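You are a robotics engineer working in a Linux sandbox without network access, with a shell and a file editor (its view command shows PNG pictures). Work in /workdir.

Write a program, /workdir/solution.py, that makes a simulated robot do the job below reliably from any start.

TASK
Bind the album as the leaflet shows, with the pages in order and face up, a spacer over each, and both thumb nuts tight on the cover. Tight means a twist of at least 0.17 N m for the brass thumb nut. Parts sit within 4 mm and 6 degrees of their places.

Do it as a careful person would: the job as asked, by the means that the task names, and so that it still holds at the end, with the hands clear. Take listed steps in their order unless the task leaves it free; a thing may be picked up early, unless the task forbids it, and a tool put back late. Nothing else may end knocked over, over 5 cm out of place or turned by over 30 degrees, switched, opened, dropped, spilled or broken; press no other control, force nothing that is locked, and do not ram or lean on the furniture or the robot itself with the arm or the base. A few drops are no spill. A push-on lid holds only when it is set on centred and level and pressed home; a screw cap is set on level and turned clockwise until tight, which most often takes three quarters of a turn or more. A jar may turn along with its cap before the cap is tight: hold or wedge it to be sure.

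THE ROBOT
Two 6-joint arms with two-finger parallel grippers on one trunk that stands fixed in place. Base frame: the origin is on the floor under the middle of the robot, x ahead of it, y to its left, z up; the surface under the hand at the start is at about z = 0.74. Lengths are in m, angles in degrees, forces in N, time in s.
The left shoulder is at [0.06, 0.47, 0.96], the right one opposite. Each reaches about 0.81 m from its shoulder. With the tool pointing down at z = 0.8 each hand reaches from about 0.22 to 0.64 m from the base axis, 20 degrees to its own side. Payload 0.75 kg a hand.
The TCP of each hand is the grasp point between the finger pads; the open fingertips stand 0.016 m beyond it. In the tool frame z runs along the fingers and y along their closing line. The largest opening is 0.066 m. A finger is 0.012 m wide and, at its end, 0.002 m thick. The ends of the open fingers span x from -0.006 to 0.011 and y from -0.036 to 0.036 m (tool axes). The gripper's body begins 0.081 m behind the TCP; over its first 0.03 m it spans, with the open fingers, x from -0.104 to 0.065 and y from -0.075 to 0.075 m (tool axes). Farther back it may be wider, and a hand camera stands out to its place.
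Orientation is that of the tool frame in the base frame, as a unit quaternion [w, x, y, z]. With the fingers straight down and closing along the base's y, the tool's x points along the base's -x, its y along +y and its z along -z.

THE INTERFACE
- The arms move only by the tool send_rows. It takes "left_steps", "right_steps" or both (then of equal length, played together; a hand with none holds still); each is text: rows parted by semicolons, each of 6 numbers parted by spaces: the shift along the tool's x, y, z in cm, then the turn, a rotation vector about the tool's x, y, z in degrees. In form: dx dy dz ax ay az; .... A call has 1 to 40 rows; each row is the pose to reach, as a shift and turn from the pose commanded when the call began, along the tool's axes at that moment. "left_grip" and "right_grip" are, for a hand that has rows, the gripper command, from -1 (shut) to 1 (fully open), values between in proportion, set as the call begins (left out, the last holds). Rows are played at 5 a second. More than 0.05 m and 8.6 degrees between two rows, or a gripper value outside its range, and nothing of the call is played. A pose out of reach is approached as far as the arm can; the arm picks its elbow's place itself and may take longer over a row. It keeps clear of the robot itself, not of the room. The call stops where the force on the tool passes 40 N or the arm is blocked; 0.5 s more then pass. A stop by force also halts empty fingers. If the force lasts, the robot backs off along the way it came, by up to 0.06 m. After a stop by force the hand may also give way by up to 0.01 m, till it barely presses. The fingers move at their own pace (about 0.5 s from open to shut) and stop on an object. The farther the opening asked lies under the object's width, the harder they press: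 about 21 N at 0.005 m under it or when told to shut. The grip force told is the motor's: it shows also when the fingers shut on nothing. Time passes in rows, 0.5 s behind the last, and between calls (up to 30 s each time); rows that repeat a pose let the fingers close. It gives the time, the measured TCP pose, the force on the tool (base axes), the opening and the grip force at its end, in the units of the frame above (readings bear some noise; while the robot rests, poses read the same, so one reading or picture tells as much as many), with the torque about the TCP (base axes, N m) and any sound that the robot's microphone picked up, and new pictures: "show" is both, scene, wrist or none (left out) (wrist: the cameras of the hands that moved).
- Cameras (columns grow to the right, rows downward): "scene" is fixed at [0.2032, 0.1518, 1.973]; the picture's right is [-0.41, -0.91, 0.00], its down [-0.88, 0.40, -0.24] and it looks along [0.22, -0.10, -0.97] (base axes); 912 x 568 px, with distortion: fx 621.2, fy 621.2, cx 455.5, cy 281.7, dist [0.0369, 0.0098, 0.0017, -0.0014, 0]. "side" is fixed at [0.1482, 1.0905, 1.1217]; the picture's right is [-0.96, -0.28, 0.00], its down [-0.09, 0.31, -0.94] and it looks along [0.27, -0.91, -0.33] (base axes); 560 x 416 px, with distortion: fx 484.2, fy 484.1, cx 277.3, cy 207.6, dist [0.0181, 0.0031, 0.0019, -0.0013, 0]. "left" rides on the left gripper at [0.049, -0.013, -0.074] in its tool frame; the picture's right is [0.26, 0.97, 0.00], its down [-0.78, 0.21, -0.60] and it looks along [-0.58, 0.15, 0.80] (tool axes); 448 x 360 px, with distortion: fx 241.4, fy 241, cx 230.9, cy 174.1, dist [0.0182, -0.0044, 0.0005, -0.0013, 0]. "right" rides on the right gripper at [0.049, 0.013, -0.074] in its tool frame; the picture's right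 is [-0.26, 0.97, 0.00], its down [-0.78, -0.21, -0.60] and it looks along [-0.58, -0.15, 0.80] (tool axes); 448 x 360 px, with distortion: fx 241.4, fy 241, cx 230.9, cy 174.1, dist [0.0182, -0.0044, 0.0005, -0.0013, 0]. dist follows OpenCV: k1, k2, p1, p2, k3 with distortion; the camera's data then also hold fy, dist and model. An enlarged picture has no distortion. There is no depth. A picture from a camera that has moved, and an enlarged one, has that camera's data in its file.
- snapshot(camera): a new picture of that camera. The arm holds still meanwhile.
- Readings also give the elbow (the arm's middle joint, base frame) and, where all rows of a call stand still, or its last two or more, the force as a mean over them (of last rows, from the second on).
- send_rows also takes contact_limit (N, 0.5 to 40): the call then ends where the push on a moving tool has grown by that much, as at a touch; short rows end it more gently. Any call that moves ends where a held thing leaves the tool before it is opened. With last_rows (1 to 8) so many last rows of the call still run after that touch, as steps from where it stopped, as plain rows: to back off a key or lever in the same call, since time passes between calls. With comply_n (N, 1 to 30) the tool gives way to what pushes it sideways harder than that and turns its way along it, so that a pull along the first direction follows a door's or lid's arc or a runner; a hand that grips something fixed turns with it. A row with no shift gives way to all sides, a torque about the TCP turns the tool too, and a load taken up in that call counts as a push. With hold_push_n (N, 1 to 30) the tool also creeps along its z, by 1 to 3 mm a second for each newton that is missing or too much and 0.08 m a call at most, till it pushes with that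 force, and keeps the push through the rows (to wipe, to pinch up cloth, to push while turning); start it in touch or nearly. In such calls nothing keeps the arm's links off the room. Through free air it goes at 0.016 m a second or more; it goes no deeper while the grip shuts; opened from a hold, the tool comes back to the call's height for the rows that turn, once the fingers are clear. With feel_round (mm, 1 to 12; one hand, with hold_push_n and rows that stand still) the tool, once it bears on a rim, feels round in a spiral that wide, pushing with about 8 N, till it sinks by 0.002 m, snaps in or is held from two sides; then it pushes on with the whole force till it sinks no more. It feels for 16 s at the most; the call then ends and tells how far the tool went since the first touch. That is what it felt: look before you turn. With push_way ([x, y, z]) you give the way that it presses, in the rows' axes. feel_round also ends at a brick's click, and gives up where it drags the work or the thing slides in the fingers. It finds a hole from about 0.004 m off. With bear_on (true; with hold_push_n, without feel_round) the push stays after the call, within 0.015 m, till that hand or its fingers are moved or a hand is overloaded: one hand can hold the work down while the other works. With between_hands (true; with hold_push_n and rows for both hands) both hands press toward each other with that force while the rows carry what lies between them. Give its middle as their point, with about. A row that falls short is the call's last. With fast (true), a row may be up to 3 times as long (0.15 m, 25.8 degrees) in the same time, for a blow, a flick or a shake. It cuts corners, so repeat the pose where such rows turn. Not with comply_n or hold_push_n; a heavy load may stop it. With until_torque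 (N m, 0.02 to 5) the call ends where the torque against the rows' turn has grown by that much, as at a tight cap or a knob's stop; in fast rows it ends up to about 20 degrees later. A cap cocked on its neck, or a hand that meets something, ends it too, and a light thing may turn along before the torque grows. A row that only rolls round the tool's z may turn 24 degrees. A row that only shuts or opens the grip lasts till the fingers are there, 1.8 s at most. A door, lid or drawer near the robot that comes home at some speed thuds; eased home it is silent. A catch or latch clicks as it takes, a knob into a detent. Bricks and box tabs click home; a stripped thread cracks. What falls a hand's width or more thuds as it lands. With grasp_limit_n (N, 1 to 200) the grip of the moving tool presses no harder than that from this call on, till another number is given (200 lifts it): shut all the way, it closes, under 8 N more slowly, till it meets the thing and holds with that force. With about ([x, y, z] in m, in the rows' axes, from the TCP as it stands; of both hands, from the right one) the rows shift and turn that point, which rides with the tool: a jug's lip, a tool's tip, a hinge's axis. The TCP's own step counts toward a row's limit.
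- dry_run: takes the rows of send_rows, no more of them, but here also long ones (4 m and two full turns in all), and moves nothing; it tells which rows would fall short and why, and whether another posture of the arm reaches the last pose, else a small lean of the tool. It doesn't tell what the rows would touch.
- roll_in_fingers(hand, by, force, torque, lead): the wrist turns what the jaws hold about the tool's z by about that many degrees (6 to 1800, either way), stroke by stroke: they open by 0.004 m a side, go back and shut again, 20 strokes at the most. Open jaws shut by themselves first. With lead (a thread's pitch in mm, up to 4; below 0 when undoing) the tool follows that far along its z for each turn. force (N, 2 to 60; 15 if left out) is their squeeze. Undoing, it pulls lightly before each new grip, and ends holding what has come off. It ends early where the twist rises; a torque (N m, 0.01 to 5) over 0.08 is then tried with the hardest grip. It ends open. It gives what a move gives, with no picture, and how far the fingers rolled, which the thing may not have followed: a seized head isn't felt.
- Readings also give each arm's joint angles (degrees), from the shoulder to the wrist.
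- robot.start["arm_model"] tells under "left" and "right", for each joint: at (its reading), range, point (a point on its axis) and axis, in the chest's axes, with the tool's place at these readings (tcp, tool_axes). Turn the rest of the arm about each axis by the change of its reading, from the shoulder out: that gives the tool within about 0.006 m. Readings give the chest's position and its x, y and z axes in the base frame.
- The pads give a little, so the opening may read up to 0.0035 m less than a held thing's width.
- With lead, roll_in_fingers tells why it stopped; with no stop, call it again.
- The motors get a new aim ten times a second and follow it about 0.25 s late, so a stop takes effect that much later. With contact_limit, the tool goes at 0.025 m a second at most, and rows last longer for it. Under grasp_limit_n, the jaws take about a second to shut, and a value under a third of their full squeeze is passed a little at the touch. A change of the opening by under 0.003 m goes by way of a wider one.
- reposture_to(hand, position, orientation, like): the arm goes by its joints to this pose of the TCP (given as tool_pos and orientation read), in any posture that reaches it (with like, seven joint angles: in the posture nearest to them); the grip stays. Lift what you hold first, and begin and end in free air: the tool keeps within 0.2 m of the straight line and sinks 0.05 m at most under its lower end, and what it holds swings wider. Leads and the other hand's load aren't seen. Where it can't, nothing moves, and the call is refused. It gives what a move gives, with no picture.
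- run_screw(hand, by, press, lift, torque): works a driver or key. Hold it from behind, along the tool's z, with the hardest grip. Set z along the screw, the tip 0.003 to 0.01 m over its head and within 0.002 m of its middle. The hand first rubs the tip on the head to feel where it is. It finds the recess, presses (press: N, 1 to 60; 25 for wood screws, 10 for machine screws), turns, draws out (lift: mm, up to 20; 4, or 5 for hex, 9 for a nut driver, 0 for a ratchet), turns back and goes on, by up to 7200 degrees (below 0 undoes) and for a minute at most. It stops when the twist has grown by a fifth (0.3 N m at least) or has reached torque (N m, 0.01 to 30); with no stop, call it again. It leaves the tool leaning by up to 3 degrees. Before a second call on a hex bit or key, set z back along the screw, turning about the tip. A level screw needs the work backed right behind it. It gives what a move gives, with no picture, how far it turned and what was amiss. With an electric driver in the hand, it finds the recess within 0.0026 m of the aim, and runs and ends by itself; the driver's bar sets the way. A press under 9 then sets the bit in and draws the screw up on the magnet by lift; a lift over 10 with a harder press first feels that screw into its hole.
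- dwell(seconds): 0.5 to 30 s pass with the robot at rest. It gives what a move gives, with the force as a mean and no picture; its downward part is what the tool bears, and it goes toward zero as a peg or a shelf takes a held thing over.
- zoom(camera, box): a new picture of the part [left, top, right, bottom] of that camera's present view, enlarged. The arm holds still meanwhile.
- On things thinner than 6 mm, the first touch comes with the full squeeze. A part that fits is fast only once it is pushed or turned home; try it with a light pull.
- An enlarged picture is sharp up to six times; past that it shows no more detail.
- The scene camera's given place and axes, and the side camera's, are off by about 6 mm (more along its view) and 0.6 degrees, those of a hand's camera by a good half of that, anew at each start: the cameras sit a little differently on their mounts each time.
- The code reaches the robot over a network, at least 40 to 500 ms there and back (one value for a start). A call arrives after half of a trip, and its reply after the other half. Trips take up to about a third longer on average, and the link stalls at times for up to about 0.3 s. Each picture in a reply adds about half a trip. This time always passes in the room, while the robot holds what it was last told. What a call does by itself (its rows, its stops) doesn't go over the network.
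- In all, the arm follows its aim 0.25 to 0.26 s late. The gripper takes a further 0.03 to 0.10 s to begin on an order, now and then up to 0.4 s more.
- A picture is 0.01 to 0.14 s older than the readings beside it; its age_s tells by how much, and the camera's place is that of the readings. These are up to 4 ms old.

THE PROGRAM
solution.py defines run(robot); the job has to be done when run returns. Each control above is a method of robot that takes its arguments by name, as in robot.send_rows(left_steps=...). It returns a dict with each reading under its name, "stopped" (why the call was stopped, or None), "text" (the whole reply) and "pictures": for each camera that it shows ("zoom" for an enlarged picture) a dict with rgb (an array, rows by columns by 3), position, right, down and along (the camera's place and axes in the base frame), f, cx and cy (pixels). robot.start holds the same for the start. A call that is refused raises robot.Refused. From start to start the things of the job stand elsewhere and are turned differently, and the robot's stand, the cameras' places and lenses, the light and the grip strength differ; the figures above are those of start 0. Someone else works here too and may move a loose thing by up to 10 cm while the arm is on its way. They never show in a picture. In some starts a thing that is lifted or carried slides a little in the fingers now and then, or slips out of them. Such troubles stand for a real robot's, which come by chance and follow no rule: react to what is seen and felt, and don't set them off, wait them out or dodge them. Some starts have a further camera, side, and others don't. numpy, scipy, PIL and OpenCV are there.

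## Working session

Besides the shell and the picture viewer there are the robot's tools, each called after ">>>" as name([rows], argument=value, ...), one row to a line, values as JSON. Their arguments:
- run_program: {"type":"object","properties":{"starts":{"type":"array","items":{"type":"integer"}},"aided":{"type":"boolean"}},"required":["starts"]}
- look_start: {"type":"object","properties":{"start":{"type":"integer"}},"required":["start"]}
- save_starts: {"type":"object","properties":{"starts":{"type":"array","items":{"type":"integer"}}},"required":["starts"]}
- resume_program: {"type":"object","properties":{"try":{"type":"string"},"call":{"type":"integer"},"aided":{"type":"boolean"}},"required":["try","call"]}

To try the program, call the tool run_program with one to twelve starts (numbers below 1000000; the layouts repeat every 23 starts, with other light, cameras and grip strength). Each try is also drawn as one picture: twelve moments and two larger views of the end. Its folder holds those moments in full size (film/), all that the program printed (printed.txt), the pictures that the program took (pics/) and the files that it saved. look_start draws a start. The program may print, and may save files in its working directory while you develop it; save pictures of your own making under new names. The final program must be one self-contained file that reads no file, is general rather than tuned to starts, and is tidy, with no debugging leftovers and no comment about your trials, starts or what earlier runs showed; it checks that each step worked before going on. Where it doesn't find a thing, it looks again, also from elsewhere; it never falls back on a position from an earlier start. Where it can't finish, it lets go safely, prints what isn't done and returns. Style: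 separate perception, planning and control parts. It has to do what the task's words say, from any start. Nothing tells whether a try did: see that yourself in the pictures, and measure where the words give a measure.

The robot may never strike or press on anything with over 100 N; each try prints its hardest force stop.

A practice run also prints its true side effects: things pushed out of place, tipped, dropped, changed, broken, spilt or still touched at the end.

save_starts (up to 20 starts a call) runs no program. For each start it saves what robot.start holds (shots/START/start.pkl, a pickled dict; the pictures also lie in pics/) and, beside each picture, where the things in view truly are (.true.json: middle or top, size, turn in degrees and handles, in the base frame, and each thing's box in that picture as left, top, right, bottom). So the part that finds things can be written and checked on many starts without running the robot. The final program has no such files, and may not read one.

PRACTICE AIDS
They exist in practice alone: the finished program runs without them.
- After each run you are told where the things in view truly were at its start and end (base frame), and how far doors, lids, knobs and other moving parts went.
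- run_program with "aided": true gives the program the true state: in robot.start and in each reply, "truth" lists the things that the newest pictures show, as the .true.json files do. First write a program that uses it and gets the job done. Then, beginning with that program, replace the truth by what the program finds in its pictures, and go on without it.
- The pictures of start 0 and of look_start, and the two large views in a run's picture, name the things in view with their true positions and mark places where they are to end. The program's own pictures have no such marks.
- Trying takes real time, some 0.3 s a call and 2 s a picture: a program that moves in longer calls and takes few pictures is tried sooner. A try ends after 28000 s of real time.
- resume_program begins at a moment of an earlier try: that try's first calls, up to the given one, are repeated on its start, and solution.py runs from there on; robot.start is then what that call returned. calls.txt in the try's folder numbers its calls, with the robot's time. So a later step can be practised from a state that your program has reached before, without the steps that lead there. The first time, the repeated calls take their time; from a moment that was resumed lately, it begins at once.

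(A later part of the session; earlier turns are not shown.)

```bash
cd /workdir; cat dev/src/s6_job.py
```

```text
# =============================================================================
# Control: handling parts on the table
# =============================================================================

class Bench:
    """Both arms, the table and the loose parts on it."""

    def __init__(self, robot):
        self.robot = robot
        self.arms = {side: Arm(robot, side) for side in LINKAGES}
        self.drifts = {side: [] for side in LINKAGES}
        self.loose, self.ghosts = list(KIT), []
        self.scene = self.planner = self.move = self.lost = None
        self.mapped = False
        self.count = 0

    @property
    def album(self):
        return self.planner.album

    def set_up(self):
        """Calibrates the hand cameras against the wall and maps the table."""
        for arm in self.arms.values():
            for pitch in (80, 95, 65):
                arm.reposture(shift(0.40, arm.linkage.shoulder[1], 1.15) @ turn(y=-pitch) @ DOWN)
                picture = self.robot.zoom(camera=arm.side, box=[110, 55, 350, 248])["pictures"]["zoom"]
                mount, share = camera_mount(View(picture, arm.mount), arm.read("opening"))
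                say("mount", arm.side, "%.2f" % share, mmdeg(offset(arm.mount, mount)))  # DEV
                if share > 0.8:
                    arm.mount = mount
                    break
            arm.reposture(berth(arm.side))
        view = View(self.robot.snapshot(camera="scene")["pictures"]["scene"])
        camera = pose_from_grid(view)
        self.scene = view.pose = view.pose if camera is None else camera
        self.planner = Planner(Table(view))
        say("table", camera is not None, np.round([self.planner.table.near, self.planner.table.left, self.planner.table.right, self.planner.table.leaflet[:, 0].min()], 3))  # DEV
        self.map_things(view)

    def park(self, *sides):
        for side in sides or self.arms:
            if length(place_of(self.arms[side].pose) - place_of(berth(side))) > 0.06:
                self.travel(self.arms[side], berth(side), grip=WIDEST)

    def map_things(self, view=None):
        """Finds the loose parts with the scene camera; those that it misses stay on the map until a hand does too."""
        if view is None:
            self.park()
            view = View(self.robot.snapshot(camera="scene")["pictures"]["scene"], self.scene)
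        if self.album:
            self.map_album(view)
        fallen = [thing for thing in self.planner.things if thing.fallen]
        known = fallen + ([self.album] if self.album else [])
        seen = survey(view, self.planner.table, self.missing(fallen), known, self.ghosts)
        things = fallen + seen
        for old in self.planner.things:
            if not old.fallen and old.kind in self.missing(things) and all(overlap(old, new) < 0.2 for new in seen):
                things.append(old)
        self.planner.things, self.mapped = things, True
        say("map", len(things), "of", len(self.loose), [(t.kind.name, round(t.score, 2)) for t in things if t.score < 0.62])  # DEV
        note("map", view=view, things=[(t.kind.name, t.pose, t.score) for t in things])  # DEV

    def map_album(self, view):
        """Follows the album, by its uppermost broad part, if that has clearly moved."""
        album = self.album
        count = max(index for index, kind in enumerate(KIT[:self.count + 1]) if kind is not SPACER)
        kind, level = KIT[count], level_of(count) - KIT[count].thickness
        yaws = yaw_of(album.pose) + np.arange(-75, 76, 5)
        match = search(view, kind, album.middle, (0.16, 0.16), yaws, z=TABLE + level)[0]
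        pose = fit_outline(view, kind.outline, match.pose, LYING, (2, 1.5, 1))[0]
        pose = shift(*self.drift(WORKER)) @ flat(*pose[:2, 3], yaw_of(pose))
        change = offset(album.pose, pose)
        say("map album %.2f" % match.score, mmdeg(change))  # DEV
        if match.score > 0.6 and (length(change[:2]) > 0.015 or abs(change[5]) > 7):
            self.planner.album = Thing(BACK, pose)
            self.album.top = album.top

    def drift(self, side):
        """How far an arm's positions lie from the scene camera's."""
        return np.median(self.drifts[side] or [(0, 0)], axis=0)

    def missing(self, things):
        """The kinds of the loose parts that are not among some things."""
        return list((collections.Counter(self.loose) - collections.Counter(t.kind for t in things)).elements())

    def look_down(self, side, point):
        """A hand camera's view of a point on the table from above."""
        self.park(*(other for other in self.arms if other != side))
        self.travel(self.arms[side], overlook(side, point), grip=WIDEST, show="wrist")
        return self.arms[side].take_bearings()

    def scan(self):
        """Looks for missing parts with the hand cameras, from places all over the table."""
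        planner = self.planner
        for side, point in scan_points():
            if not self.missing(planner.things):
                break
            view = self.look_down(side, point)
            planner.things += survey(view, planner.table, self.missing(planner.things), planner.standing,
                                     region=(point, (0.26, 0.26)))
            say("scan", side, [k.name for k in self.missing(planner.things)])  # DEV
            note("scan", view=view)  # DEV

    def twins_of(self, thing):
        """The poses of the other parts that look like a thing, on the table or on the posts."""
        poses = [other.pose for other in self.planner.things if other.kind is thing.kind and other is not thing]
        if self.album and thing.kind is NUT:
            poses += [self.album.pose @ shift(0, y * MM, self.album.top) for y in POSTS]
        if thing.kind is KIT[self.count] is SPACER:
            poses.append(self.album.pose @ shift(z=self.album.top - thing.top))
        return poses

    def find_lost(self):
        """Looks for a thing where it fell, from several sides, and notes whether it lies on something."""
        (thing, side), self.lost = self.lost, None
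        others = [other for other in self.planner.standing if other is not thing]
        guesses = resting_poses(thing.kind, thing.middle, others)
        for aside in ((0, 0, 0), (0.06, 0.04, 0), (-0.04, -0.06, 0)):
            view = self.look_down(side, thing.middle + aside)
            for twin in self.twins_of(thing):
                view.hide(carry(twin, np.c_[1.2 * thing.kind.body, np.full(len(thing.kind.body), thing.top)]))
            pose, quality = spot_fallen(view, thing.kind, guesses, 0.12)
            say("find lost", thing.kind.name, "quality %.2f" % quality, mmdeg(offset(thing.pose, pose)), "z %.1f lean %.1f" % ((carry(pose, thing.kind.middle)[2] - TABLE) / MM, lean_of(pose)))  # DEV
            note("fallen", view=view, kind=thing.kind.name, pose=pose, before=thing.pose, others=[(o.kind.name, o.pose, o.top) for o in others], count=self.count)  # DEV
            if quality > 1.0:
                thing.pose, thing.score = pose, 0.0
                thing.fallen = any(gaps_to(other.footprint, thing.kind, pose[None]) < 0.01 for other in others)
                if not thing.fallen:
                    thing.pose = flat(*pose[:2, 3], yaw_of(pose))
                return
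        self.planner.things.remove(thing)

    def travel(self, arm, goal, load=None, **options):
        arm.move(*self.planner.route(arm.side, arm.pose, goal, load), step=0.045, far=True, **options)

    def carry_to(self, goal, **options):
        """Travels with the held thing."""
        thing, side, grasp, _ = self.move
        body = np.c_[thing.kind.body, np.zeros(len(thing.kind.body))]
        self.travel(self.arms[side], goal, carry(inverse(grasp.hold), body), **options)
        if not self.holds(self.arms[side], grasp):
            raise Trouble(f"the {thing.kind.name} slipped out")

    def look(self, arm, thing, spread):
        """Places a thing anew from the hand camera's newest picture; gives how far it lay from the map's pose."""
        view = arm.take_bearings()
        if thing.fallen:
            pose, quality = spot_fallen(view, thing.kind, [thing.pose], spread, np.arange(-9, 10, 3))
        else:
            pose, quality = spot(view, thing, spread)
        say("look", arm.side, thing.kind.name, "grid", view.levelled, "quality %.2f" % quality, "moved", mmdeg(offset(thing.pose, pose)), "err", mmdeg(arm.error)[2:])  # DEV
        note("look", view=view, kind=thing.kind.name, pose=pose, before=thing.pose, q=arm.q, error=arm.error, side=arm.side)  # DEV
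        if thing.fallen and quality < 1.0:
            self.lost = thing, arm.side
            raise Trouble(f"the {thing.kind.name} does not lie as it seemed")
        if not thing.fallen and quality < 1.15:
            self.planner.things.remove(thing)
            self.ghosts.append(thing)
            raise Trouble(f"the {thing.kind.name} is not where it was")
        change = offset(thing.pose, pose)
        thing.pose = pose
        return change

    def pick(self, move):
        """Takes a thing, guided by the hand's camera. Gives its hold, or None if the thing calls for a new plan."""
        thing, side, grasp, goal = move
        arm = self.arms[side]
        if side == WATCHER:
            self.park(WORKER)
        elif goal is not None or thing.middle[1] > -0.24:
            self.park(WATCHER)
        self.planner.mishaps[grasp] += 1
        for height, spread in zip((0.11, 0.06) if thing.kind is BACK else (0.08, 0.03), (0.03, 0.008)):
            hover = thing.pose @ grasp.reach @ shift(z=-height)
            if spread > 0.01:
                self.travel(arm, hover, grip=WIDEST, show="wrist")
            else:
                arm.move(hover, show="wrist")
            change = self.look(arm, thing, spread)
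            if (length(change[:3]) > spread or length(change[3:]) > 8
                    or arm.linkage.slack(arm.joints_at(thing.pose @ grasp.reach)) < 1):
                return None
            if spread > 0.01 and thing.score:
                self.drifts[side].append(change[:2])
        if goal is None and thing.kind is NUT and lies_collar_up(arm.view(), thing.pose):
            self.turn_over(thing)
            return None
        hand = thing.pose @ grasp.reach
        arm.move(hand @ shift(z=-0.016), grip=grasp.opening)
        arm.move(hand, step=0.006)
        say("grasp off", mmdeg(offset(hand, arm.pose)))  # DEV
        self.mapped = False
        arm.set_grip(0.0, rows=4)
        say("closed", arm.read("opening"), arm.read("finger_force"), "off", mmdeg(offset(hand, arm.pose)))  # DEV
        if not self.holds(arm, grasp):
            raise Trouble(f"the fingers missed the {thing.kind.name}")
        self.planner.mishaps[grasp] -= 1
        self.move, thing.held = move, True
        return inverse(thing.pose) @ arm.pose

    @staticmethod
    def holds(arm, grasp):
        return (1.5 * MM if grasp.width < 10 * MM else 16 * MM) < arm.read("opening") < grasp.width + 5 * MM

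    def let_go(self):
        thing, side, grasp, _ = self.move
        self.move, thing.held = None, False
        self.arms[side].set_grip(grasp.opening)

    def place(self, pose):
        """Carries the held thing to a pose on the table and lets go."""
        thing, side, grasp, _ = self.move
        arm, hand = self.arms[side], pose @ grasp.hold
        self.carry_to(raised(hand, 0.02))
        arm.move(raised(hand, -1.5 * MM), step=0.006)
        say("placed", arm.read("opening"), mmdeg(offset(hand, arm.pose)))  # DEV
        thing.fallen &= pose is thing.pose
        thing.pose, thing.score = pose, 0.0
        self.let_go()
        arm.move(raised(hand, 0.03))

    def turn_over(self, nut):
        """Stands a nut on its rim and, with the fingertips, tips it on to its other face."""
        arm = self.arms[WORKER]
        move, spot = self.planner.upending_move(nut)
        hold = self.pick(move)
        if hold is None:
            return
        self.place(raised(move.pose, -2.5 * MM) @ hold @ inverse(move.grasp.hold))
        nut.pose = spot @ shift(-0.016)
        self.travel(arm, spot @ TIPPING[0], grip=10 * MM, show="wrist")
        note("rim", view=arm.view(), pose=spot)  # DEV
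        arm.take_bearings()
        arm.move(*(spot @ hand for hand in TIPPING), step=0.008)

    def fetch(self, kind):
        """Moves things until the back lies at its site, or the worker holds another kind ready for the posts."""
        for _ in range(16):
            if kind in self.missing(self.planner.things) and not any(t.kind is kind for t in self.planner.things):
                self.map_things()
                self.scan()
            move = self.planner.rescue() or (self.planner.next_move if self.mapped else self.planner.direct_move)(kind)
            if move is None:
                self.map_things()
                continue
            say("move", move.thing.kind.name, move.side, "tilt", move.grasp.tilt, "rough" * int(move.grasp.rough), np.round(move.thing.middle[:2], 3), "->", None if move.pose is None else (np.round(move.pose[:2, 3], 3), round(yaw_of(move.pose))))  # DEV
            hold = self.pick(move)
            if hold is None:
                continue
            if move.pose is None:
                return hold
            self.place(shift(*self.drift(move.side)) @ move.pose)
            if self.planner.is_site(move):
                return hold
        raise Trouble(f"the {kind.name} cannot be brought within reach")

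    def use_up(self, thing):
        """Takes a thing off the list of loose parts."""
        if thing in self.planner.things:
            self.planner.things.remove(thing)
        self.loose.remove(thing.kind)

    def set_out_back(self):
        """Brings the back to where both arms can work on it."""
        if self.missing(self.planner.things):
            self.scan()
        self.fetch(BACK)
        self.planner.album = next(thing for thing in self.planner.things if thing.kind is BACK)
        self.use_up(self.album)

    def put_back(self):
        """Puts the thing in the hand back where it lay, or notes where it has left the hand."""
        thing, side, grasp, _ = self.move
        arm = self.arms[side]
        if self.holds(arm, grasp):
            with contextlib.suppress(Trouble):
                self.place(thing.pose)
        if self.move:
            thing.pose, self.lost = arm.pose @ inverse(grasp.hold), (thing, side)
            self.let_go()

    def stand_down(self):
        """Frees the hands and takes them out of the way."""
        for side in (WATCHER, WORKER):
            arm = self.arms[side]
            if self.move and self.move.side == side:
                self.put_back()
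            if arm.read("opening") < 40 * MM:
                arm.set_grip(44 * MM)
            with contextlib.suppress(Stopped):
                self.park(side)
            if arm.pose[2, 3] < TABLE + OVER_POSTS:
                arm.move(raised(arm.pose, OVER_POSTS))
            arm.reposture(berth(side))
        self.mapped = False

    def recover(self):
        """Clears the hands away after a step has failed, and sees how things lie."""
        self.stand_down()
        if self.lost:
            self.find_lost()
        if self.planner:
            self.map_things()
```

```bash
cd /workdir; cat dev/src/s2_vision.py dev/src/s3x_sight.py
```

```text
# =============================================================================
# Perception: cameras and the mat's grid
# =============================================================================

GRID = 0.0254


class View:
    """One picture, with its lens and the camera's pose."""

    def __init__(self, picture, pose=None):
        self.rgb = picture["rgb"].astype(np.float32)
        self.focal = np.array([picture["f"], picture.get("fy", picture["f"])])
        self.centre = np.array([picture["cx"], picture["cy"]])
        self.dist = np.array(picture.get("dist", np.zeros(5)), float)
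        self.size = np.array(self.rgb.shape[1::-1])
        self.pose = pose
        if pose is None:
            left, _, right = np.linalg.svd(np.c_[picture["right"], picture["down"], picture["along"]])
            self.pose = shift(*picture["position"])
            self.pose[:3, :3] = left @ right
        self.hidden = np.zeros(self.rgb.shape[:2], np.uint8)
        self.blocks = []
        self.levelled = False

    @property
    def eye(self):
        return place_of(self.pose)

    def project(self, points):
        local = (np.asarray(points) - self.eye) @ self.pose[:3, :3]
        x, y = (np.clip(local[..., i] / np.maximum(local[..., 2], 1e-3), -2, 2) for i in (0, 1))
        k1, k2, p1, p2, _ = self.dist
        r2 = x * x + y * y
        scale = 1 + k1 * r2 + k2 * r2 * r2
        return self.centre + self.focal * np.stack([x * scale + 2 * p1 * x * y + p2 * (r2 + 2 * x * x),
                                                    y * scale + 2 * p2 * x * y + p1 * (r2 + 2 * y * y)], -1)

    def rays(self, pixels):
        """Lines of sight in the camera's own axes."""
        normal = ((np.asarray(pixels, float) - self.centre) / self.focal).reshape(-1, 1, 2)
        straight = cv2.undistortPoints(normal, np.eye(3), self.dist).reshape(-1, 2)
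        return np.c_[straight, np.ones(len(straight))]

    def sees(self, pixels, margin=2):
        inside = ((pixels >= margin) & (pixels <= self.size - 1 - margin)).all(-1)
        at = np.clip(np.round(pixels), 0, self.size - 1).astype(int)
        return inside & (self.hidden[at[..., 1], at[..., 0]] == 0)

    def hide(self, points):
        """Marks the outline of some points as blocked from view."""
        cv2.fillConvexPoly(self.hidden, cv2.convexHull(self.project(points).astype(np.int32)), 1)

    def behind_blocks(self, points):
        """Which points lie behind one of the blocks, boxes given as (pose, corner, corner) in mm."""
        behind = np.zeros(len(points), bool)
        for pose, *corners in self.blocks:
            start = carry(inverse(pose), points)
            way = carry(inverse(pose), self.eye) - start
            crossings = (np.array(corners)[:, None] * MM - start) / np.where(abs(way) < 1e-9, 1e-9, way)
            behind |= np.maximum(crossings.min(0).max(1), 0) < crossings.max(0).min(1)
        return behind

    def from_above(self, centre, half, pitch, z):
        """A level plane seen from above (columns along x), and what of it is in sight."""
        xs, ys = (np.arange(-n, n + 1) * pitch for n in np.ceil(np.asarray(half) / pitch))
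        x, y = np.meshgrid(centre[0] + xs, centre[1] + ys)
        pixels = self.project(np.stack([x, y, np.full_like(x, z)], -1)).astype(np.float32)
        blur = max(0.3, 0.4 * pitch * self.focal[0] / length(self.eye - [*centre[:2], z]))
        image = cv2.remap(cv2.GaussianBlur(self.rgb, (0, 0), blur), pixels, None, cv2.INTER_LINEAR)
        return image, self.sees(pixels), np.array([x[0, 0], y[0, 0]])


def sample(image, pixels):
    return map_coordinates(image, [pixels[..., 1], pixels[..., 0]], order=1, mode="nearest")


def peak_offset(before, at, after):
    return np.clip(0.5 * (before - after) / np.minimum(before - 2 * at + after, -1e-9), -1, 1)


def thin_lines(view):
    """Pixels, normals and strengths of faint bright lines on a plain grey ground."""
    grey = view.rgb.mean(2)
    level = np.log(grey + 8)
    y, x = np.mgrid[-10:11, -10:11]
    angles = np.arange(16) * np.pi / 16
    responses = []
    for angle in angles:
        across = (x * np.cos(angle) + y * np.sin(angle)) / 1.1
        bell = np.exp(-across ** 2 / 2 - (y * np.cos(angle) - x * np.sin(angle)) ** 2 / 32)
        kernel = (1 - across ** 2) * bell
        kernel -= bell * kernel.sum() / bell.sum()
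        responses.append(cv2.filter2D(level, -1, (2 * kernel / abs(kernel).sum()).astype(np.float32)))
    responses = np.array(responses)
    best = responses.max(0)
    smooth = cv2.GaussianBlur(level, (0, 0), 1.0)
    colour = cv2.GaussianBlur(view.rgb, (0, 0), 1.5)
    window = np.ones((9, 9))
    plain = ((np.ptp(colour, axis=2) < 0.3 * (colour.max(2) + 8)) & (grey < 170) & (view.hidden == 0)
             & (cv2.dilate(smooth, window) - cv2.erode(smooth, window) < 0.42))
    plain[:5] = plain[-5:] = plain[:, :5] = plain[:, -5:] = False
    noise = 1.48 * np.median(abs(responses[::4][:, plain])) if plain.any() else 1.0
    rows, columns = np.nonzero(plain & (best > max(3.2 * noise, 0.012)))
    index, strength = responses[:, rows, columns].argmax(0), best[rows, columns]
    angle = (index + peak_offset(responses[index - 1, rows, columns], strength,
                                 responses[(index + 1) % 16, rows, columns])) * np.pi / 16
    pixels, normals = np.c_[columns, rows], np.c_[np.cos(angle), np.sin(angle)]
    before, after = sample(best, pixels - normals), sample(best, pixels + normals)
    step = abs(sample(smooth, pixels - 3 * normals) - sample(smooth, pixels + 3 * normals))
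    keep = (strength > before) & (strength > after) & (step < 1.2 * strength)
    pixels = pixels + normals * peak_offset(before, strength, after)[:, None]
    return pixels[keep], normals[keep], np.minimum(strength[keep], 0.08)


def pose_from_grid(view):
    """The camera's true turn and height from the mat's grid, or None if too little shows."""
    pixels, normals, weight = thin_lines(view)
    if len(pixels) < 200:
        return None
    rays = view.rays(pixels)
    axes = view.pose[:3, :3]
    steep = unit(rays) @ axes[2] < -0.3
    rays, normals, weight = rays[steep], normals[steep], weight[steep]
    planes = unit(np.cross(rays, np.c_[-normals[:, 1], normals[:, 0], 0 * weight]))
    for spread in np.repeat([0.15, 0.1, 0.06, 0.04, 0.04], 3):
        turned = planes @ axes.T
        across = (abs(turned[:, 0]) <= abs(turned[:, 1])).astype(int)
        along = np.eye(3)[1 - across]
        miss = (turned * along).sum(1)
        step = solve(np.cross(turned, along), -miss, weight / (1 + (miss / spread) ** 2) ** 2, 1e-3)
        axes = turn(*np.degrees(step))[:3, :3] @ axes
    good = abs(miss) < 0.12
    rays, across, weight = rays[good], across[good], weight[good]
    sight, normal = rays @ axes.T, np.eye(3)[across]
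    slope = -(sight * normal).sum(1) / sight[:, 2]
    spots = sight[:, :2] / sight[:, 2:] * (view.eye[2] - TABLE)
    away = length(spots - np.median(spots[sight[:, 2] <= np.median(sight[:, 2])], axis=0))
    near = weight / (1 + (away / 0.15) ** 4)
    heights = view.eye[2] - TABLE + np.arange(-0.02, 0.02, 0.0005)
    comb = (near * np.exp(2j * np.pi * np.outer(heights, slope) / GRID)) @ normal[:, :2]
    best = abs(comb).sum(1).argmax()
    eye = np.r_[-np.angle(comb[best]) / (2 * np.pi) * GRID, heights[best]]
    for spread, extent in np.repeat([(3, 0.15), (2, 0.2), (1.5, 0.3), (1, 0.5), (0.6, 1), (0.5, 1)], 2, axis=0):
        sight = rays @ axes.T
        ahead = (sight * normal).sum(1)
        line = np.round((eye[across] - ahead * eye[2] / sight[:, 2]) / GRID) * GRID
        plane = normal * eye[2] + np.outer(line - eye[across], UP)
        scale = view.focal[0] / length((plane @ axes)[:, :2])
        miss = (plane * sight).sum(1) * scale
        slopes = np.c_[np.cross(sight, plane), -sight[:, 2:] * normal[:, :2], ahead] * scale[:, None]
        step = solve(slopes, -miss, weight / (1 + (away / extent) ** 4) / (1 + (miss / spread) ** 2) ** 2, 1.0)
        axes, eye = turn(*np.degrees(step[:3]))[:3, :3] @ axes, eye + step[3:]
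    close = abs(miss) < 0.6
    view.grid_info = (int(close.sum()), round(close.mean(), 2), np.bincount(across[close], minlength=2))  # DEV
    if close.mean() < 0.5 or np.bincount(across[close], minlength=2).min() < 60:
        return None
    pose = shift(*view.eye[:2], TABLE + eye[2])
    pose[:3, :3] = axes
    return pose


def solve(slopes, values, weights, damping):
    """Weighted least squares."""
    normal = slopes.T @ (slopes * weights[:, None]) + damping * np.eye(slopes.shape[1])
    return np.linalg.solve(normal, slopes.T @ (weights * values))


# =============================================================================
# Perception: fitting outlines to edges
# =============================================================================

def trace(view, outline, pose):
    """The outline's points in sight: places, pixels and normals in the picture."""
    points, tangents, facing = outline.seen_from(carry(inverse(pose), view.eye))
    points, tangents = carry(pose, points), tangents @ pose[:3, :3].T
    pixels = view.project(points)
    along = unit(view.project(points + 0.1 * MM * tangents) - pixels)
    keep = facing & view.sees(pixels) & ~view.behind_blocks(points)
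    return points[keep], pixels[keep], np.c_[along[:, 1], -along[:, 0]][keep]


def edge_profiles(image, pixels, normals, steps):
    """How fast the colour changes along each normal, and how distinct that is, from 0 to 1."""
    tangents = np.c_[-normals[:, 1], normals[:, 0]]
    reach = np.r_[steps[0] - (steps[1] - steps[0]), steps, steps[-1] + (steps[1] - steps[0])]
    lines = pixels[:, None] + normals[:, None] * reach[:, None]
    colour = sum(cv2.remap(image, (lines + side * tangents[:, None]).astype(np.float32), None,
                           cv2.INTER_CUBIC, borderMode=cv2.BORDER_REPLICATE) for side in (-1.5, 0, 1.5)) / 3
    change = length(colour[:, 2:] - colour[:, :-2]) / (2 * (steps[1] - steps[0]))
    return change, change / (change + 0.04 * (colour[:, 1:-1].mean(2) + 40))


def seek_outline(view, outline, pose, reach):
    """Shifts an outline, by up to three reaches along x, y and z, to where it meets most edges."""
    points, pixels, normals = trace(view, outline, pose)
    if len(points) < 12:
        return pose
    slopes = np.stack([((view.project(points + way * MM) - pixels) * normals).sum(1) / MM for way in np.eye(3)])
    pitch = 1.5 / abs(slopes).max(1)
    shifts = np.stack(np.meshgrid(*(step * np.arange(-(far // step), far // step + 1)
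                                    for far, step in zip(reach, pitch))), -1).reshape(-1, 3)
    limit = int(np.dot(reach, abs(slopes)).max()) + 2
    _, sharp = edge_profiles(cv2.GaussianBlur(view.rgb, (0, 0), 1.2), pixels, normals, np.arange(-limit, limit + 1.0))
    score = sum(profile[np.round(shifts @ slope).astype(int) + limit] for profile, slope in zip(sharp, slopes.T))
    return shift(*shifts[(score / len(points) - 0.03 * (length(shifts) / max(reach)) ** 2).argmax()]) @ pose


def fit_outline(view, outline, pose, doubt, reaches=(6, 4, 2.5, 1.5, 1.5)):
    """Lays an outline on the picture's edges.

    doubt is how far the pose given may be off (three shifts, three turns).
    Gives the pose and the share of the outline that lies on an edge.
    """
    image = cv2.GaussianBlur(view.rgb, (0, 0), 0.8)
    start, doubt, share = pose, np.asarray(doubt, float), 0.0
    for reach in reaches:
        points, pixels, normals = trace(view, outline, pose)
        if len(points) < 12:
            return start, 0.0
        steps = np.arange(-2 * reach, 2 * reach + 0.1, 0.5)
        change, sharp = edge_profiles(image, pixels, normals, steps)
        peaks = np.zeros_like(sharp)
        peaks[:, 1:-1] = sharp[:, 1:-1] * (change[:, 1:-1] >= np.maximum(change[:, :-2], change[:, 2:]))
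        at = np.clip((peaks ** 2 * np.exp(-(steps / reach) ** 2 / 2)).argmax(1), 1, len(steps) - 2)
        each = np.arange(len(at))
        found = steps[at] + 0.5 * peak_offset(change[each, at - 1], change[each, at], change[each, at + 1])
        strength = peaks[each, at]
        local = carry(inverse(pose), points)
        slopes = np.stack([((view.project(carry(displaced(pose, 1e-3 * way), local)) - pixels)
                            * normals).sum(1) * 1e3 for way in np.diag(doubt)], 1)
        rows, pull = np.r_[slopes, np.eye(6)], offset(pose, start) / doubt
        miss = found
        for spread in (2 * reach, reach, reach / 2, reach / 3):
            weight = 2 * strength ** 2 / (1 + (miss / spread) ** 2) ** 2
            step = solve(rows, np.r_[found, pull], np.r_[weight, np.ones(6)], 0.0)
            miss = found - slopes @ step
        pose = displaced(pose, step * doubt)
        share = np.mean((abs(miss) < 1.0) & (strength > 0.3))
    return pose, share


# =============================================================================
# Perception: close views of single parts
# =============================================================================

def best_of(fits):
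    """The best of some pairs of a pose and its quality."""
    return max(fits, key=lambda fit: fit[1])


def spot(view, thing, spread):
    """Finds a lying thing near its pose, else farther off and turned any way; gives its pose and a quality."""
    kind, z = thing.kind, thing.pose[2, 3]

    def refined(guess, half):
        yaws = yaw_of(guess.pose) + (np.arange(-9, 10, 3) if kind.period else np.zeros(1))
        match = search(view, kind, guess.middle, (half, half), yaws, z=z)[0]
        pose, share = fit_outline(view, kind.outline, match.pose, LYING if view.levelled else UNSURE, (4, 2.5, 1.5, 1.5))
        return pose, match.score + share

    best = refined(thing, spread)
    if best[1] < 1.45:
        afar = search(view, kind, thing.middle, (0.08, 0.08), None if kind.period else [yaw_of(thing.pose)], z=z)[0]
        best = best_of([best, refined(afar, 0.008)])
    return best


def spot_in_plane(view, kind, guess, spread, yaws):
    """The best match, on any ground, in the plane of a pose and round its middle, and its score."""
    camera, plane = view.pose, guess @ shift(z=-TABLE)
    view.pose = inverse(plane) @ camera
    match = search(view, kind, kind.middle, (spread, spread), yaws, matcher=edge_matcher)[0]
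    view.pose = camera
    return plane @ match.pose, match.score


def unrolled(spacer):
    """A spacer's pose without the roll about its length, which its outline hardly shows."""
    top = shift(z=SPACER.thickness)
    return spacer @ top @ turn(y=np.degrees(np.arctan2(spacer[2, 0], spacer[2, 2]))) @ inverse(top)


def spot_fallen(view, kind, guesses, spread, yaws=None):
    """Finds a thing that may lie on others, raised and tilted, from several guesses; gives its pose and a quality."""
    matches = [spot_in_plane(view, kind, guess, spread, yaws) for guess in guesses]
    fits = []
    for pose, _ in sorted(matches, key=lambda match: lean_of(match[0]) / 300 - match[1])[:6]:
        for reaches in ((8, 6, 4), (2.5, 1.5, 1.5)):
            pose, share = fit_outline(view, kind.outline, pose, LYING if kind is NUT else PROPPED, reaches)
            pose = unrolled(pose) if kind is SPACER else pose
        fits.append((pose, share + spot_in_plane(view, kind, pose, 4 * MM, [0])[1]))
    return best_of(fits)


def resting_poses(kind, middle, others):
    """Ways in which a part may have come to lie near a point, among or on other things."""
    others = [other for other in others if distance_to(other.footprint, middle) < 0.12]
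    if kind is NUT:
        return [flat(*middle[:2], 0, TABLE + z) for z in {0.0} | {other.top for other in others if other.kind.radius > 0.06}]
    highest = POST_TOP + 0.012 if any(other.kind is BACK for other in others) else 0.022
    leans = [(lean * np.cos(way), lean * np.sin(way)) for lean, count in ((0, 1), (14, 6), (28, 8))
             for way in np.arange(count) * 2 * np.pi / count]
    return [shift(*middle[:2], TABLE + z) @ turn(*lean) @ shift(*-kind.middle)
            for z in np.arange(0.004, highest, 0.016) for lean in leans
            if np.sin(np.radians(np.hypot(*lean))) * 0.5 * kind.radius < z + 0.006]


def sight_album(view, guess, count, reach):
    """Finds the album by all its edges, then the posts finely; gives its pose and the share of edges met."""
    others = view.blocks

    def stack_at(pose):
        view.blocks = others + [block(kind, pose @ shift(z=level_of(index)), -0.3)
                                for index, kind in enumerate(STACK[:count])]
        return pose

    whole, core = album_outline(count, True), album_outline(count, False)
    lean = 0.15 if view.levelled else 1.0
    pose = seek_outline(view, whole, stack_at(flat(*guess[:2, 3], yaw_of(guess))), (reach, reach, 0))
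    pose, share = fit_outline(view, whole, stack_at(pose), (2 * MM, 2 * MM, lean * 3 * MM, lean, lean, 2), (4, 2.5, 1.5))
    pose, _ = fit_outline(view, core, stack_at(pose), [0.3 * MM] * 3 + [0.05, 0.05, 0.2], (2, 1.5, 1.5))
    view.blocks = others
    return pose, share


def sight_part(view, kind, guess, reach, held):
    """Finds a part at the posts, which may have tipped or slid in the fingers; these hide some of it."""
    x = kind.grips[0][0][0] / MM
    view.blocks = [(guess, (x - 25, -20, kind.thickness / MM + 0.5), (x + 25, 20, 90))] if held else []
    lean = 0.3 if kind is SPACER else 1.5
    doubt = (3 * MM, 3 * MM, 3 * MM, lean, lean, 1.5)

    def fitted(pose, far):
        if far:
            pose = seek_outline(view, kind.outline, pose, (far, far, far / 2))
        pose, share = fit_outline(view, kind.outline, pose, doubt, (5, 3, 2, 1.5, 1.5))
        return pose, share - np.clip(length(offset(guess, pose)[:3]) / MM - 2, 0, 5) / 60

    fits = [fitted(guess, 0), fitted(guess, reach)]
    if best_of(fits)[1] < 0.9:
        fits += [fitted(guess @ shift(x * MM) @ turn(y=tip) @ shift(-x * MM), 6 * MM) for tip in (-4, 0, 3, 6, 10)]
    if best_of(fits)[1] < 0.75 and held:
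        fits += [fitted(guess @ turn(x=roll), 25 * MM) for roll in (-5, 0, 5)]
    if best_of(fits)[1] < 0.93:
        fits += [fitted(pose, far) for pose, _ in sorted(fits, key=lambda fit: -fit[1])[:4] for far in (0, 5 * MM)]
    return best_of(fits)


def sight_cover(view, guess, anew):
    """Finds the cover on the stack; if anew, it may have shifted and turned far."""
    guesses, reach = [guess], 8 * MM if anew else 4 * MM
    if anew:
        yaws = yaw_of(guess) + np.arange(-60, 61, 3)
        guesses.append(search(view, COVER, carry(guess, COVER.middle), (0.08, 0.08), yaws, z=guess[2, 3])[0].pose)
    doubt = (3 * MM, 3 * MM, 1.5 * MM if anew else 0.4 * MM, 0.4, 0.4, 2)
    poses = [seek_outline(view, COVER.outline, pose, (reach, reach, reach / 4)) for pose in guesses]
    return best_of(fit_outline(view, COVER.outline, pose, doubt, (4, 2.5, 1.5, 1.5)) for pose in poses)


def sight_post(view, foot):
    """Finds the end of a post that stands out of the cover."""
    end = Outline().rod(0, 0, 2.38, np.arange(66.5, 72.5, 0.5)).loop(ring(0, 0, 2.2, 12), 72.8, side=-1)
    return fit_outline(view, end, foot, (MM, MM, 0.01 * MM, 0.01, 0.01, 0.01), (4, 2.5, 1.5, 1.5))


def sight_nut(view, guess, reach, rise):
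    """Finds a nut whose lean is known and whose height is known to about a rise."""
    pose = seek_outline(view, NUT.outline, guess, (reach, reach, rise))
    return fit_outline(view, NUT.outline, pose, (3 * MM, 3 * MM, rise / 2, 0.05, 0.05, 0.01), (4, 2.5, 1.5, 1.5))


def lies_collar_up(view, nut):
    """Whether the mouth of a nut's bore, seen at a slant, stands higher than the rim."""
    doubt = (2 * MM, 2 * MM, 0.01 * MM, 0.01, 0.01, 0.01)
    rim, bore = (fit_outline(view, Outline().loop(edge, 12, 1.0), nut, doubt, (3, 2, 1.5))[0] for edge in (DISC, BORE))
    x, y, z = view.eye - carry(nut, NUT.thickness * UP)
    say("collar %.2f" % (np.dot(offset(bore, rim)[:2], [x, y]) * z / (x * x + y * y) / MM))  # DEV
    return np.dot(offset(bore, rim)[:2], [x, y]) * z / (x * x + y * y) > 1.5 * MM
```

```bash
cd /workdir; cat dev/src/s8_nuts.py dev/src/s9_main.py dev/src/s1_parts.py
```

```text
class Fastener:
    """Runs the thumb nuts down the posts and tightens them, guided by the worker's own camera."""

    CLOSE_UP = [90, 30, 370, 255]
    HOVER, PLUNGE, HIGH = 2.5 * MM, 8 * MM, 38 * MM
    STARTED, SEATED, PITCH = POST_TOP - 4 * MM, level_of(len(STACK)), 0.8 * MM
    OPEN, STROKE = 50 * MM, 150
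    PRESS, SNUG, TIGHT = 12.0, 0.12, 0.24
    GRIP = Grasp(NUT, ((0, 0, 5.3 * MM), 90, 24 * MM), 180, 0).hold

    def __init__(self, bench):
        self.bench, self.arm = bench, bench.arms[WORKER]
        self.hold = None
        self.play = np.eye(4)
        self.begun = set()

    def post(self, y):
        """The frame at the foot of a post."""
        return self.bench.album.pose @ shift(y=y * MM) @ self.play

    def find_cover(self, view, anew=False):
        """Takes the album's pose from that of its cover."""
        lift = shift(z=self.SEATED - COVER.thickness)
        pose, share = sight_cover(view, self.bench.album.pose @ lift, anew)
        say("cover share %.2f" % share, mmdeg(offset(self.bench.album.pose @ lift, pose)))  # DEV
        note("cover", view=view, pose=pose, guess=self.bench.album.pose @ lift)  # DEV
        if share < 0.45:
            raise Trouble("the album is not where it was")
        self.bench.album.pose = flat(*pose[:2, 3], yaw_of(pose), pose[2, 3] - lift[2, 3])

    def come_over(self, y):
        """Takes the hand high over a post, with its camera over the cover, and finds the album."""
        self.bench.park(WATCHER)
        self.play = np.eye(4)
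        hover = self.post(y) @ shift(z=POST_TOP + self.HIGH) @ self.hold
        if self.bench.move:
            self.bench.carry_to(hover, show="wrist")
        else:
            self.bench.travel(self.arm, hover, grip=self.OPEN, show="wrist")
        self.find_cover(self.arm.take_bearings(), anew=True)

    def measure(self, y, with_post=False):
        """Finds the held nut and the album in a close-up; gives the nut's pose at the post."""
        view = self.arm.view(self.CLOSE_UP)
        nut, share = sight_nut(view, self.arm.pose @ inverse(self.hold), 4 * MM, 1.5 * MM)
        say("held nut share %.2f" % share, mmdeg(offset(self.arm.pose @ inverse(self.hold), nut)))  # DEV
        note("nut", view=view, pose=nut)  # DEV
        if share < 0.4:
            raise Trouble("the nut is not in the hand as it should be")
        self.hold = inverse(nut) @ self.arm.pose
        view.hide(carry(nut, [[*corner, z] for corner in 1.08 * NUT.body for z in (0, NUT.thickness)]))
        self.find_cover(view)
        if with_post:
            foot = self.bench.album.pose @ shift(y=y * MM)
            pose, share = sight_post(view, foot)
            say("post share %.2f" % share, np.round(place_of(inverse(foot) @ pose) * 1e3, 2))  # DEV
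            if share < 0.5:
                raise Trouble("the post is not where it should be")
            self.play = shift(*place_of(inverse(foot) @ pose)[:2])
        say("nut rel", np.round(offset(np.eye(4), inverse(self.post(y)) @ nut) * [1e3, 1e3, 1e3, 1, 1, 1], 2))  # DEV
        return inverse(self.post(y)) @ nut

    def start_nut(self, y):
        """Sets a nut on a post and gives it its first turn."""
        hold = self.bench.fetch(NUT)
        thing = self.bench.move.thing
        self.hold = turn(z=-np.degrees(np.arctan2(hold[1, 0], hold[0, 0]))) @ hold
        self.come_over(y)
        self.arm.settle(self.post(y) @ shift(z=POST_TOP + self.HIGH) @ self.hold, 0.8)
        self.measure(y, with_post=True)
        for dx, dy in ((0, 0), (0, 0), (0.9, 0), (-0.9, 0), (0, 0.9), (0, -0.9)):
            self.arm.settle(self.post(y) @ shift(z=POST_TOP + 6 * MM) @ self.hold, 0.8)
            self.measure(y)
            nut = self.post(y) @ shift(dx * MM, dy * MM, POST_TOP + self.HOVER)
            self.arm.line_up(nut @ self.hold, place_of(nut)[None], 0.45 * MM)
            self.arm.sink(nut @ self.hold, raised(nut, -self.PLUNGE) @ self.hold, 0.002)
            say("plunged", mmdeg(offset(self.post(y), self.arm.pose @ inverse(self.hold))))  # DEV
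            place = place_of(self.measure(y))
            if place[2] < (POST_TOP + self.STARTED) / 2 and length(place[:2]) < 2 * MM:
                break
        else:
            raise Trouble("the nut does not go on its post")
        self.begun.add(y)
        self.bench.use_up(thing)
        try:
            self.stroke(self.STROKE, 23, self.SNUG, 0.7 * self.PRESS)
        finally:
            self.bench.let_go()

    def stroke(self, end, step, torque, press):
        """Turns the gripped nut while pressing the album to the table; tells whether the torque rose."""
        z0 = self.arm.pose[2, 3]  # DEV
        self.arm.bear_down(press)
        force = self.arm.read("force")  # DEV
        start = self.arm.q[5]  # DEV
        z1 = self.arm.pose[2, 3]  # DEV
        stopped = self.arm.roll(end, step, until_torque=torque)
        say("stroke", torque, stopped, "%.0f" % (self.arm.q[5] - start), force, self.arm.read("opening"), self.arm.read("moment"), "z %.1f %.1f %.1f" % ((z0 - TABLE) / MM, (z1 - z0) / MM, (self.arm.pose[2, 3] - z0) / MM), self.arm.read("force")[2])  # DEV
        if not stopped:
            self.arm.bear_down(0.0)
        return stopped and self.arm.read("opening") > 18 * MM

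    def find_nut(self, y):
        """Goes with open fingers to the nut on a post; gives its pose, or None if it is not there."""
        self.hold = self.GRIP
        self.come_over(y)
        guess = self.post(y) @ shift(z=(self.STARTED + self.SEATED) / 2)
        self.arm.settle(raised(guess, 0.018) @ self.GRIP, 0.8)
        view = self.arm.view(self.CLOSE_UP)
        nut, share = sight_nut(view, guess, 4 * MM, 2 * MM)
        say("find nut share %.2f" % share, mmdeg(offset(self.post(y), nut)))  # DEV
        note("nut", view=view, pose=nut)  # DEV
        return nut if share > 0.5 else None

    def take_hold(self, nut):
        """Turns the open hand back, centres it on a nut and grips; gives the nut's pose."""
        self.arm.roll(-self.STROKE, 23, grip=self.OPEN, show="wrist")
        for _ in range(3):
            view = self.arm.view()
            seen, share = sight_nut(view, nut, 5 * MM, 0.5 * MM)
            say("regrip share %.2f" % share, mmdeg(offset(nut, seen))[:3])  # DEV
            note("nut", view=view, pose=seen)  # DEV
            if share < 0.6:
                raise Trouble("the nut is not on its post")
            self.bench.album.pose = shift(*offset(nut, seen)[:2]) @ self.bench.album.pose
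            nut = flat(*seen[:2, 3], np.degrees(np.arctan2(*self.arm.pose[1::-1, 0])), nut[2, 3])
            miss = offset(nut @ self.GRIP, self.arm.pose)
            say("  miss", mmdeg(miss))  # DEV
            if length(miss[:2]) < 1.1 * MM and abs(miss[2]) < 1.2 * MM and length(miss[3:]) < 1.3:
                break
            self.arm.settle(nut @ self.GRIP, 0.6, show="wrist")
        self.arm.move(self.arm.pose, grip=32 * MM)
        self.arm.set_grip(0.0)
        say("gripped", self.arm.read("opening"))  # DEV
        if not 18 * MM < self.arm.read("opening") < 26 * MM:
            raise Trouble("the fingers missed the nut")
        return nut

    def drive(self, nut, snug=False):
        """Runs a nut down in quick strokes until it is snug, then slowly until it is tight; gives its pose."""
        seat = self.bench.album.pose[2, 3] + self.SEATED
        for _ in range(16):
            nut = self.take_hold(nut)
            start, height = self.arm.q[5], self.arm.pose[2, 3]
            if snug:
                stopped = self.stroke(start + 64, 4, self.TIGHT, self.PRESS)
            else:
                stopped = self.stroke(self.STROKE, 23, self.SNUG, self.PRESS)
            advance = self.arm.q[5] - start
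            hand = self.arm.pose
            self.arm.move(hand, hand, raised(hand, height - hand[2, 3]), grip=self.OPEN)
            if snug and stopped:
                return nut
            snug = stopped
            nut = raised(nut, -np.clip(advance / 360 * self.PITCH, 0, max(nut[2, 3] - seat, 0)))
        raise Trouble("the nut does not get tight")

    def fasten(self, y):
        """Puts a nut on a post, unless it is there, and makes it tight."""
        nut = self.find_nut(y) if y in self.begun else None
        if nut is None:
            if y in self.begun:
                self.begun.remove(y)
                self.bench.loose.append(NUT)
            self.start_nut(y)
            nut = self.post(y) @ shift(z=self.STARTED - self.PITCH / 2)
        self.drive(nut)

    def check(self, y):
        """Sees that a nut sits on the cover, and tries it twice more."""
        nut = self.find_nut(y)
        if nut is None or (inverse(self.post(y)) @ nut)[2, 3] > self.SEATED + 2.5 * MM:
            raise Trouble("the nut does not sit on the cover")
        self.drive(self.drive(self.post(y) @ shift(z=self.SEATED), snug=True), snug=True)


# =============================================================================
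# The job
# =============================================================================

def steps_of(bench):
    binder, fastener = Binder(bench), Fastener(bench)
    return ([("mapping the table", bench.set_up), ("setting out the back", bench.set_out_back)]
            + [(f"threading the {kind.name}", functools.partial(binder.add, kind)) for kind in STACK]
            + [("fastening a nut", functools.partial(fastener.fasten, y)) for y in POSTS]
            + [("checking a nut", functools.partial(fastener.check, y)) for y in POSTS])


def work(bench, steps):
    """Takes the steps in order, each in several attempts; gives the names of those that are not done."""
    troubles = (Trouble, bench.robot.Refused, ValueError, cv2.error)

    def insist(action):
        for _ in range(3):
            with contextlib.suppress(*troubles):
                return action()
            say("stand down failed")  # DEV

    for index, (name, step) in enumerate(steps):
        checkpoint(name, (bench, steps[index:]))  # DEV
        for _ in range(6):
            try:
                step()
                break
            except troubles as trouble:
                print(f"While {name}: {trouble}")
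                say("TROUBLE", name, trouble, "" if isinstance(trouble, Trouble) else traceback.format_exc())  # DEV
                insist(bench.recover)
        else:
            return [name for name, _ in steps[index:]]
    insist(bench.stand_down)
    return []


def run(robot):
    bench = Bench(robot)
    undone = work(bench, steps_of(bench))
    print("Not done: " + ", ".join(undone) if undone else "The album is bound.")


# =============================================================================
# The parts
# =============================================================================

def box(x0, x1, y0, y1):
    return np.array([[x0, y0], [x1, y0], [x1, y1], [x0, y1]], float)


def ring(x, y, radii, corners=20, phase=0.0):
    """A polygon round a point; several radii take turns."""
    angles = np.radians(phase) + np.arange(corners) * 2 * np.pi / corners
    return [x, y] + np.resize(radii, corners)[:, None] * np.c_[np.cos(angles), np.sin(angles)]


class Outline:
    """Points along a part's edges. Corners are given in mm."""

    def __init__(self):
        self.rows = np.zeros((0, 9))
        self.rods = []

    def edge(self, start, end, spacing, side=(0, 0, 0)):
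        """A straight edge; with a side, it shows only from that side."""
        start, end = np.array(start, float), np.array(end, float)
        count = max(1, int(length(end - start) / spacing))
        points = start + np.outer((np.arange(count) + 0.5) / count, end - start)
        rest = np.tile(np.r_[unit(end - start), side], (count, 1))
        self.rows = np.r_[self.rows, np.c_[points * MM, rest]]
        return self

    def loop(self, corners, z, spacing=2.5, side=0):
        """A level polygon whose edges count from outside (side 1), from inside (-1) or always."""
        for a, b in zip(corners, np.roll(corners, -1, 0)):
            self.edge([*a, z], [*b, z], spacing, side * np.array([b[1] - a[1], a[0] - b[0], 0]))
        return self

    def rod(self, x, y, radius, heights):
        """An upright cylinder, whose flanks depend on the point of view."""
        self.rods.append((np.array([[x, y, z] for z in heights]) * MM, radius * MM))
        return self

    def seen_from(self, eye):
        points, tangents, sides = np.split(self.rows, 3, axis=1)
        facing = ((eye - points) * sides).sum(1) >= 0
        for axis, radius in self.rods:
            flank = radius * unit(np.cross(eye - axis[0], UP))
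            points = np.r_[points, axis + flank, axis - flank]
            tangents = np.r_[tangents, np.tile(UP, (2 * len(axis), 1))]
            facing = np.r_[facing, np.ones(2 * len(axis), bool)]
        return points, tangents, facing


class Kind:
    """What one kind of part looks like and where it is gripped.

    A part's frame lies on its underside, midway between its holes, with x
    away from the spine. Lengths are given in mm and kept in m.
    """

    def __init__(self, name, body, thickness, height, paint, grips, period=360):
        self.name, self.period, self.paints = name, period, [paint]
        self.body = body * MM
        self.thickness, self.height = thickness * MM, height * MM
        self.grips = [(np.array(point) * MM, way, width * MM) for point, way, width in grips]
        self.middle = np.r_[(self.body.min(0) + self.body.max(0)) / 2, 0.0]
        self.radius = length(self.body - self.middle[:2]).max()
        self.outline = Outline().loop(body, thickness, side=0 if thickness > 5 else -1).loop(body, 0, side=1)

    def with_holes(self):
        for y in POSTS:
            self.outline.loop(ring(0, y, 3.1, 12), self.thickness / MM)
        return self


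POSTS = (-32, 32)
POST_TOP = 73 * MM
MAT, WOOD, BLUE, DARK = (66, 65, 63), (212, 178, 125), (55, 73, 103), (25, 22, 20)


def page(name, colour, photo, tab, ornament, ways):
    body = np.r_[box(-14, 138, -54, 54)[:2], box(138, 151, tab - 9, tab + 9), box(-14, 138, -54, 54)[2:]]
    paint = [(body, colour), (box(12.5, 62.5, -33, 41), (235, 232, 225)), (box(14.5, 60.5, -31, 4), photo[0]),
             (box(14.5, 60.5, 4, 39), photo[1]), (ornament, WOOD)]
    grips = [((86 + out * np.cos(np.radians(way)), out * np.sin(np.radians(way)), 2), way, width)
             for way, width, out in ways]
    kind = Kind(name + " page", body, 2, 11, paint, grips).with_holes()
    kind.outline.loop(ornament, 11)
    return kind


HOUSE = np.array([[71, -15], [101, -15], [101, 5], [86, 18], [71, 5]], float)
PAGES = [
    page("orange", (238, 142, 58), ((70, 50, 80), (170, 100, 85)), -41, ring(86, 0, 16, 32),
         [(way, 32, 0) for way in range(0, 180, 20)]),
    page("green", (90, 160, 86), ((85, 115, 65), (185, 195, 210)), -20, HOUSE, [(0, 30, 0), (90, 33, 1.5)]),
    page("purple", (150, 92, 178), ((45, 40, 42), (55, 45, 48)), 0, ring(86, 0, (19, 11.5), 10, 90),
         [(way, 33, 2.5) for way in range(18, 360, 72)]),
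    page("yellow", (240, 218, 75), ((130, 180, 170), (140, 180, 220)), 20, ring(86, 0, 18, 6),
         [(way, 31, 0) for way in (30, 90, 150)]),
    page("pink", (238, 155, 172), ((90, 125, 65), (180, 190, 205)), 41, ring(86, 0, (18, 16, 13, 16), 24),
         [(way, 31, 0) for way in (30, 90, 150)]),
]

BOARD, PLAQUE, LINING = box(-15.7, 139.7, -55.7, 55.7), box(44, 106, -17, 17), box(15, 135, -50, 50)
STRIPS = box(23, 134, 32, 44.5), box(23, 134, -44.5, -32)
COVER = Kind("cover", BOARD, 5, 14, [(BOARD, BLUE), (PLAQUE, WOOD)] + [(s, (230, 140, 165)) for s in STRIPS],
             [((66, 0, 5), 90, 34)]).with_holes()
COVER.outline.loop(PLAQUE, 14).loop(STRIPS[0], 5).loop(STRIPS[1], 5)

BACK = Kind("back", BOARD, 5, 73, [(BOARD, BLUE), (LINING, (228, 215, 180))],
            [((0, y, 22), way, 5) for y in POSTS for way in range(-60, 61, 20)])
BACK.outline.loop(LINING, 5)
for post in POSTS:
    BACK.outline.rod(0, post, 2.5, range(8, 64, 4))

BAR = box(-11, 11, -54, 54)
SPACER = Kind("spacer", BAR, 9, 9, [(BAR, (175, 140, 98))] + [(ring(0, y, 3.1), DARK) for y in POSTS],
              [((0, y, 0), way, (22 + 12 * abs(np.sin(np.radians(way)))) / np.cos(np.radians(way)))
               for y in (0, -30, 30) for way in (0, -20, 20, -38, 38, -50, 50)], period=180).with_holes()
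for corner in BAR:
    SPACER.outline.edge([*corner, 0.5], [*corner, 8.5], 1.0, [corner[0], 0, 0])

DISC, BORE = ring(0, 0, 12, 32), ring(0, 0, 2.65, 16)
NUT = Kind("nut", DISC, 12, 12, [(DISC, (135, 102, 42)), (BORE, DARK)],
           [((0, 0, 2), way, 24) for way in range(0, 180, 15)], period=0)
NUT.paints.append([(DISC, (255, 240, 150)), (BORE, (70, 55, 25))])
NUT.outline = Outline().loop(DISC, 12, 1.0).loop(DISC, 3, 1.0, side=1).loop(BORE, 12)

STACK = [kind for sheet in PAGES for kind in (sheet, SPACER)] + [COVER]
KIT = [BACK] + STACK + [NUT, NUT]


def level_of(count):
    """The height of the stack with so many parts on the back."""
    return BACK.thickness + sum(kind.thickness for kind in STACK[:count])


def album_outline(count, whole):
    """The edges of the back and its posts under so many parts; if whole, also those of the parts."""
    outline = Outline().loop(BOARD, 4.7, 1.5, side=-1).loop(BOARD, 0.3, 1.5, side=1)
    for y in POSTS:
        outline.rod(0, y, 2.38, np.arange(level_of(count) / MM + 1.5, 72.5, 0.6))
        outline.loop(ring(0, y, 2.2, 12), 72.8, side=-1)
    if count == 0:
        outline.loop(LINING, 5)
    for index, kind in enumerate(STACK[:count] if whole else []):
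        outline.rows = np.r_[outline.rows, kind.outline.rows + np.eye(9)[2] * level_of(index)]
    return outline


def block(kind, pose, margin):
    """The box that a part fills, grown by a margin in mm."""
    low, high = kind.body.min(0) / MM, kind.body.max(0) / MM
    return pose, (*low - margin, -margin), (*high + margin, kind.thickness / MM + margin)


def finger_outline(opening):
    """The edges of both fingers that stand out in the hand's own camera."""
    outline = Outline()
    for side in (1, -1):
        tip = np.array([0.0, side * opening / 2 / MM, 0.0])
        inner, outer = np.array([-0.349, 0.095 * side, -1]), np.array([0.202, 0.431 * side, -1])
        heel, toe = tip + [-4.85, 0, 0], tip + [4.95, 1.93 * side, 0]
        outline.edge(tip + [-3, 0, 0], tip + [3, 0, 0], 0.6)
        outline.edge(heel + 2 * inner, heel + 20 * inner, 1.0).edge(toe + 2 * outer, toe + 14 * outer, 0.8)
    return outline


def finger_corners(opening, side):
    """Corners round one finger, in the hand's frame."""
    corners = np.array([[6, -1, 1], [-6, -1, 1], [6, 3, 1], [-6, 3, 1], [12, 9, -16], [-19, 2, -38],
                        [12, 45, -30], [0, 60, -45], [-25, 50, -60], [-29, 4, -62]])
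    return (corners * MM + [0, opening / 2, 0]) * [1, side, 1]
```

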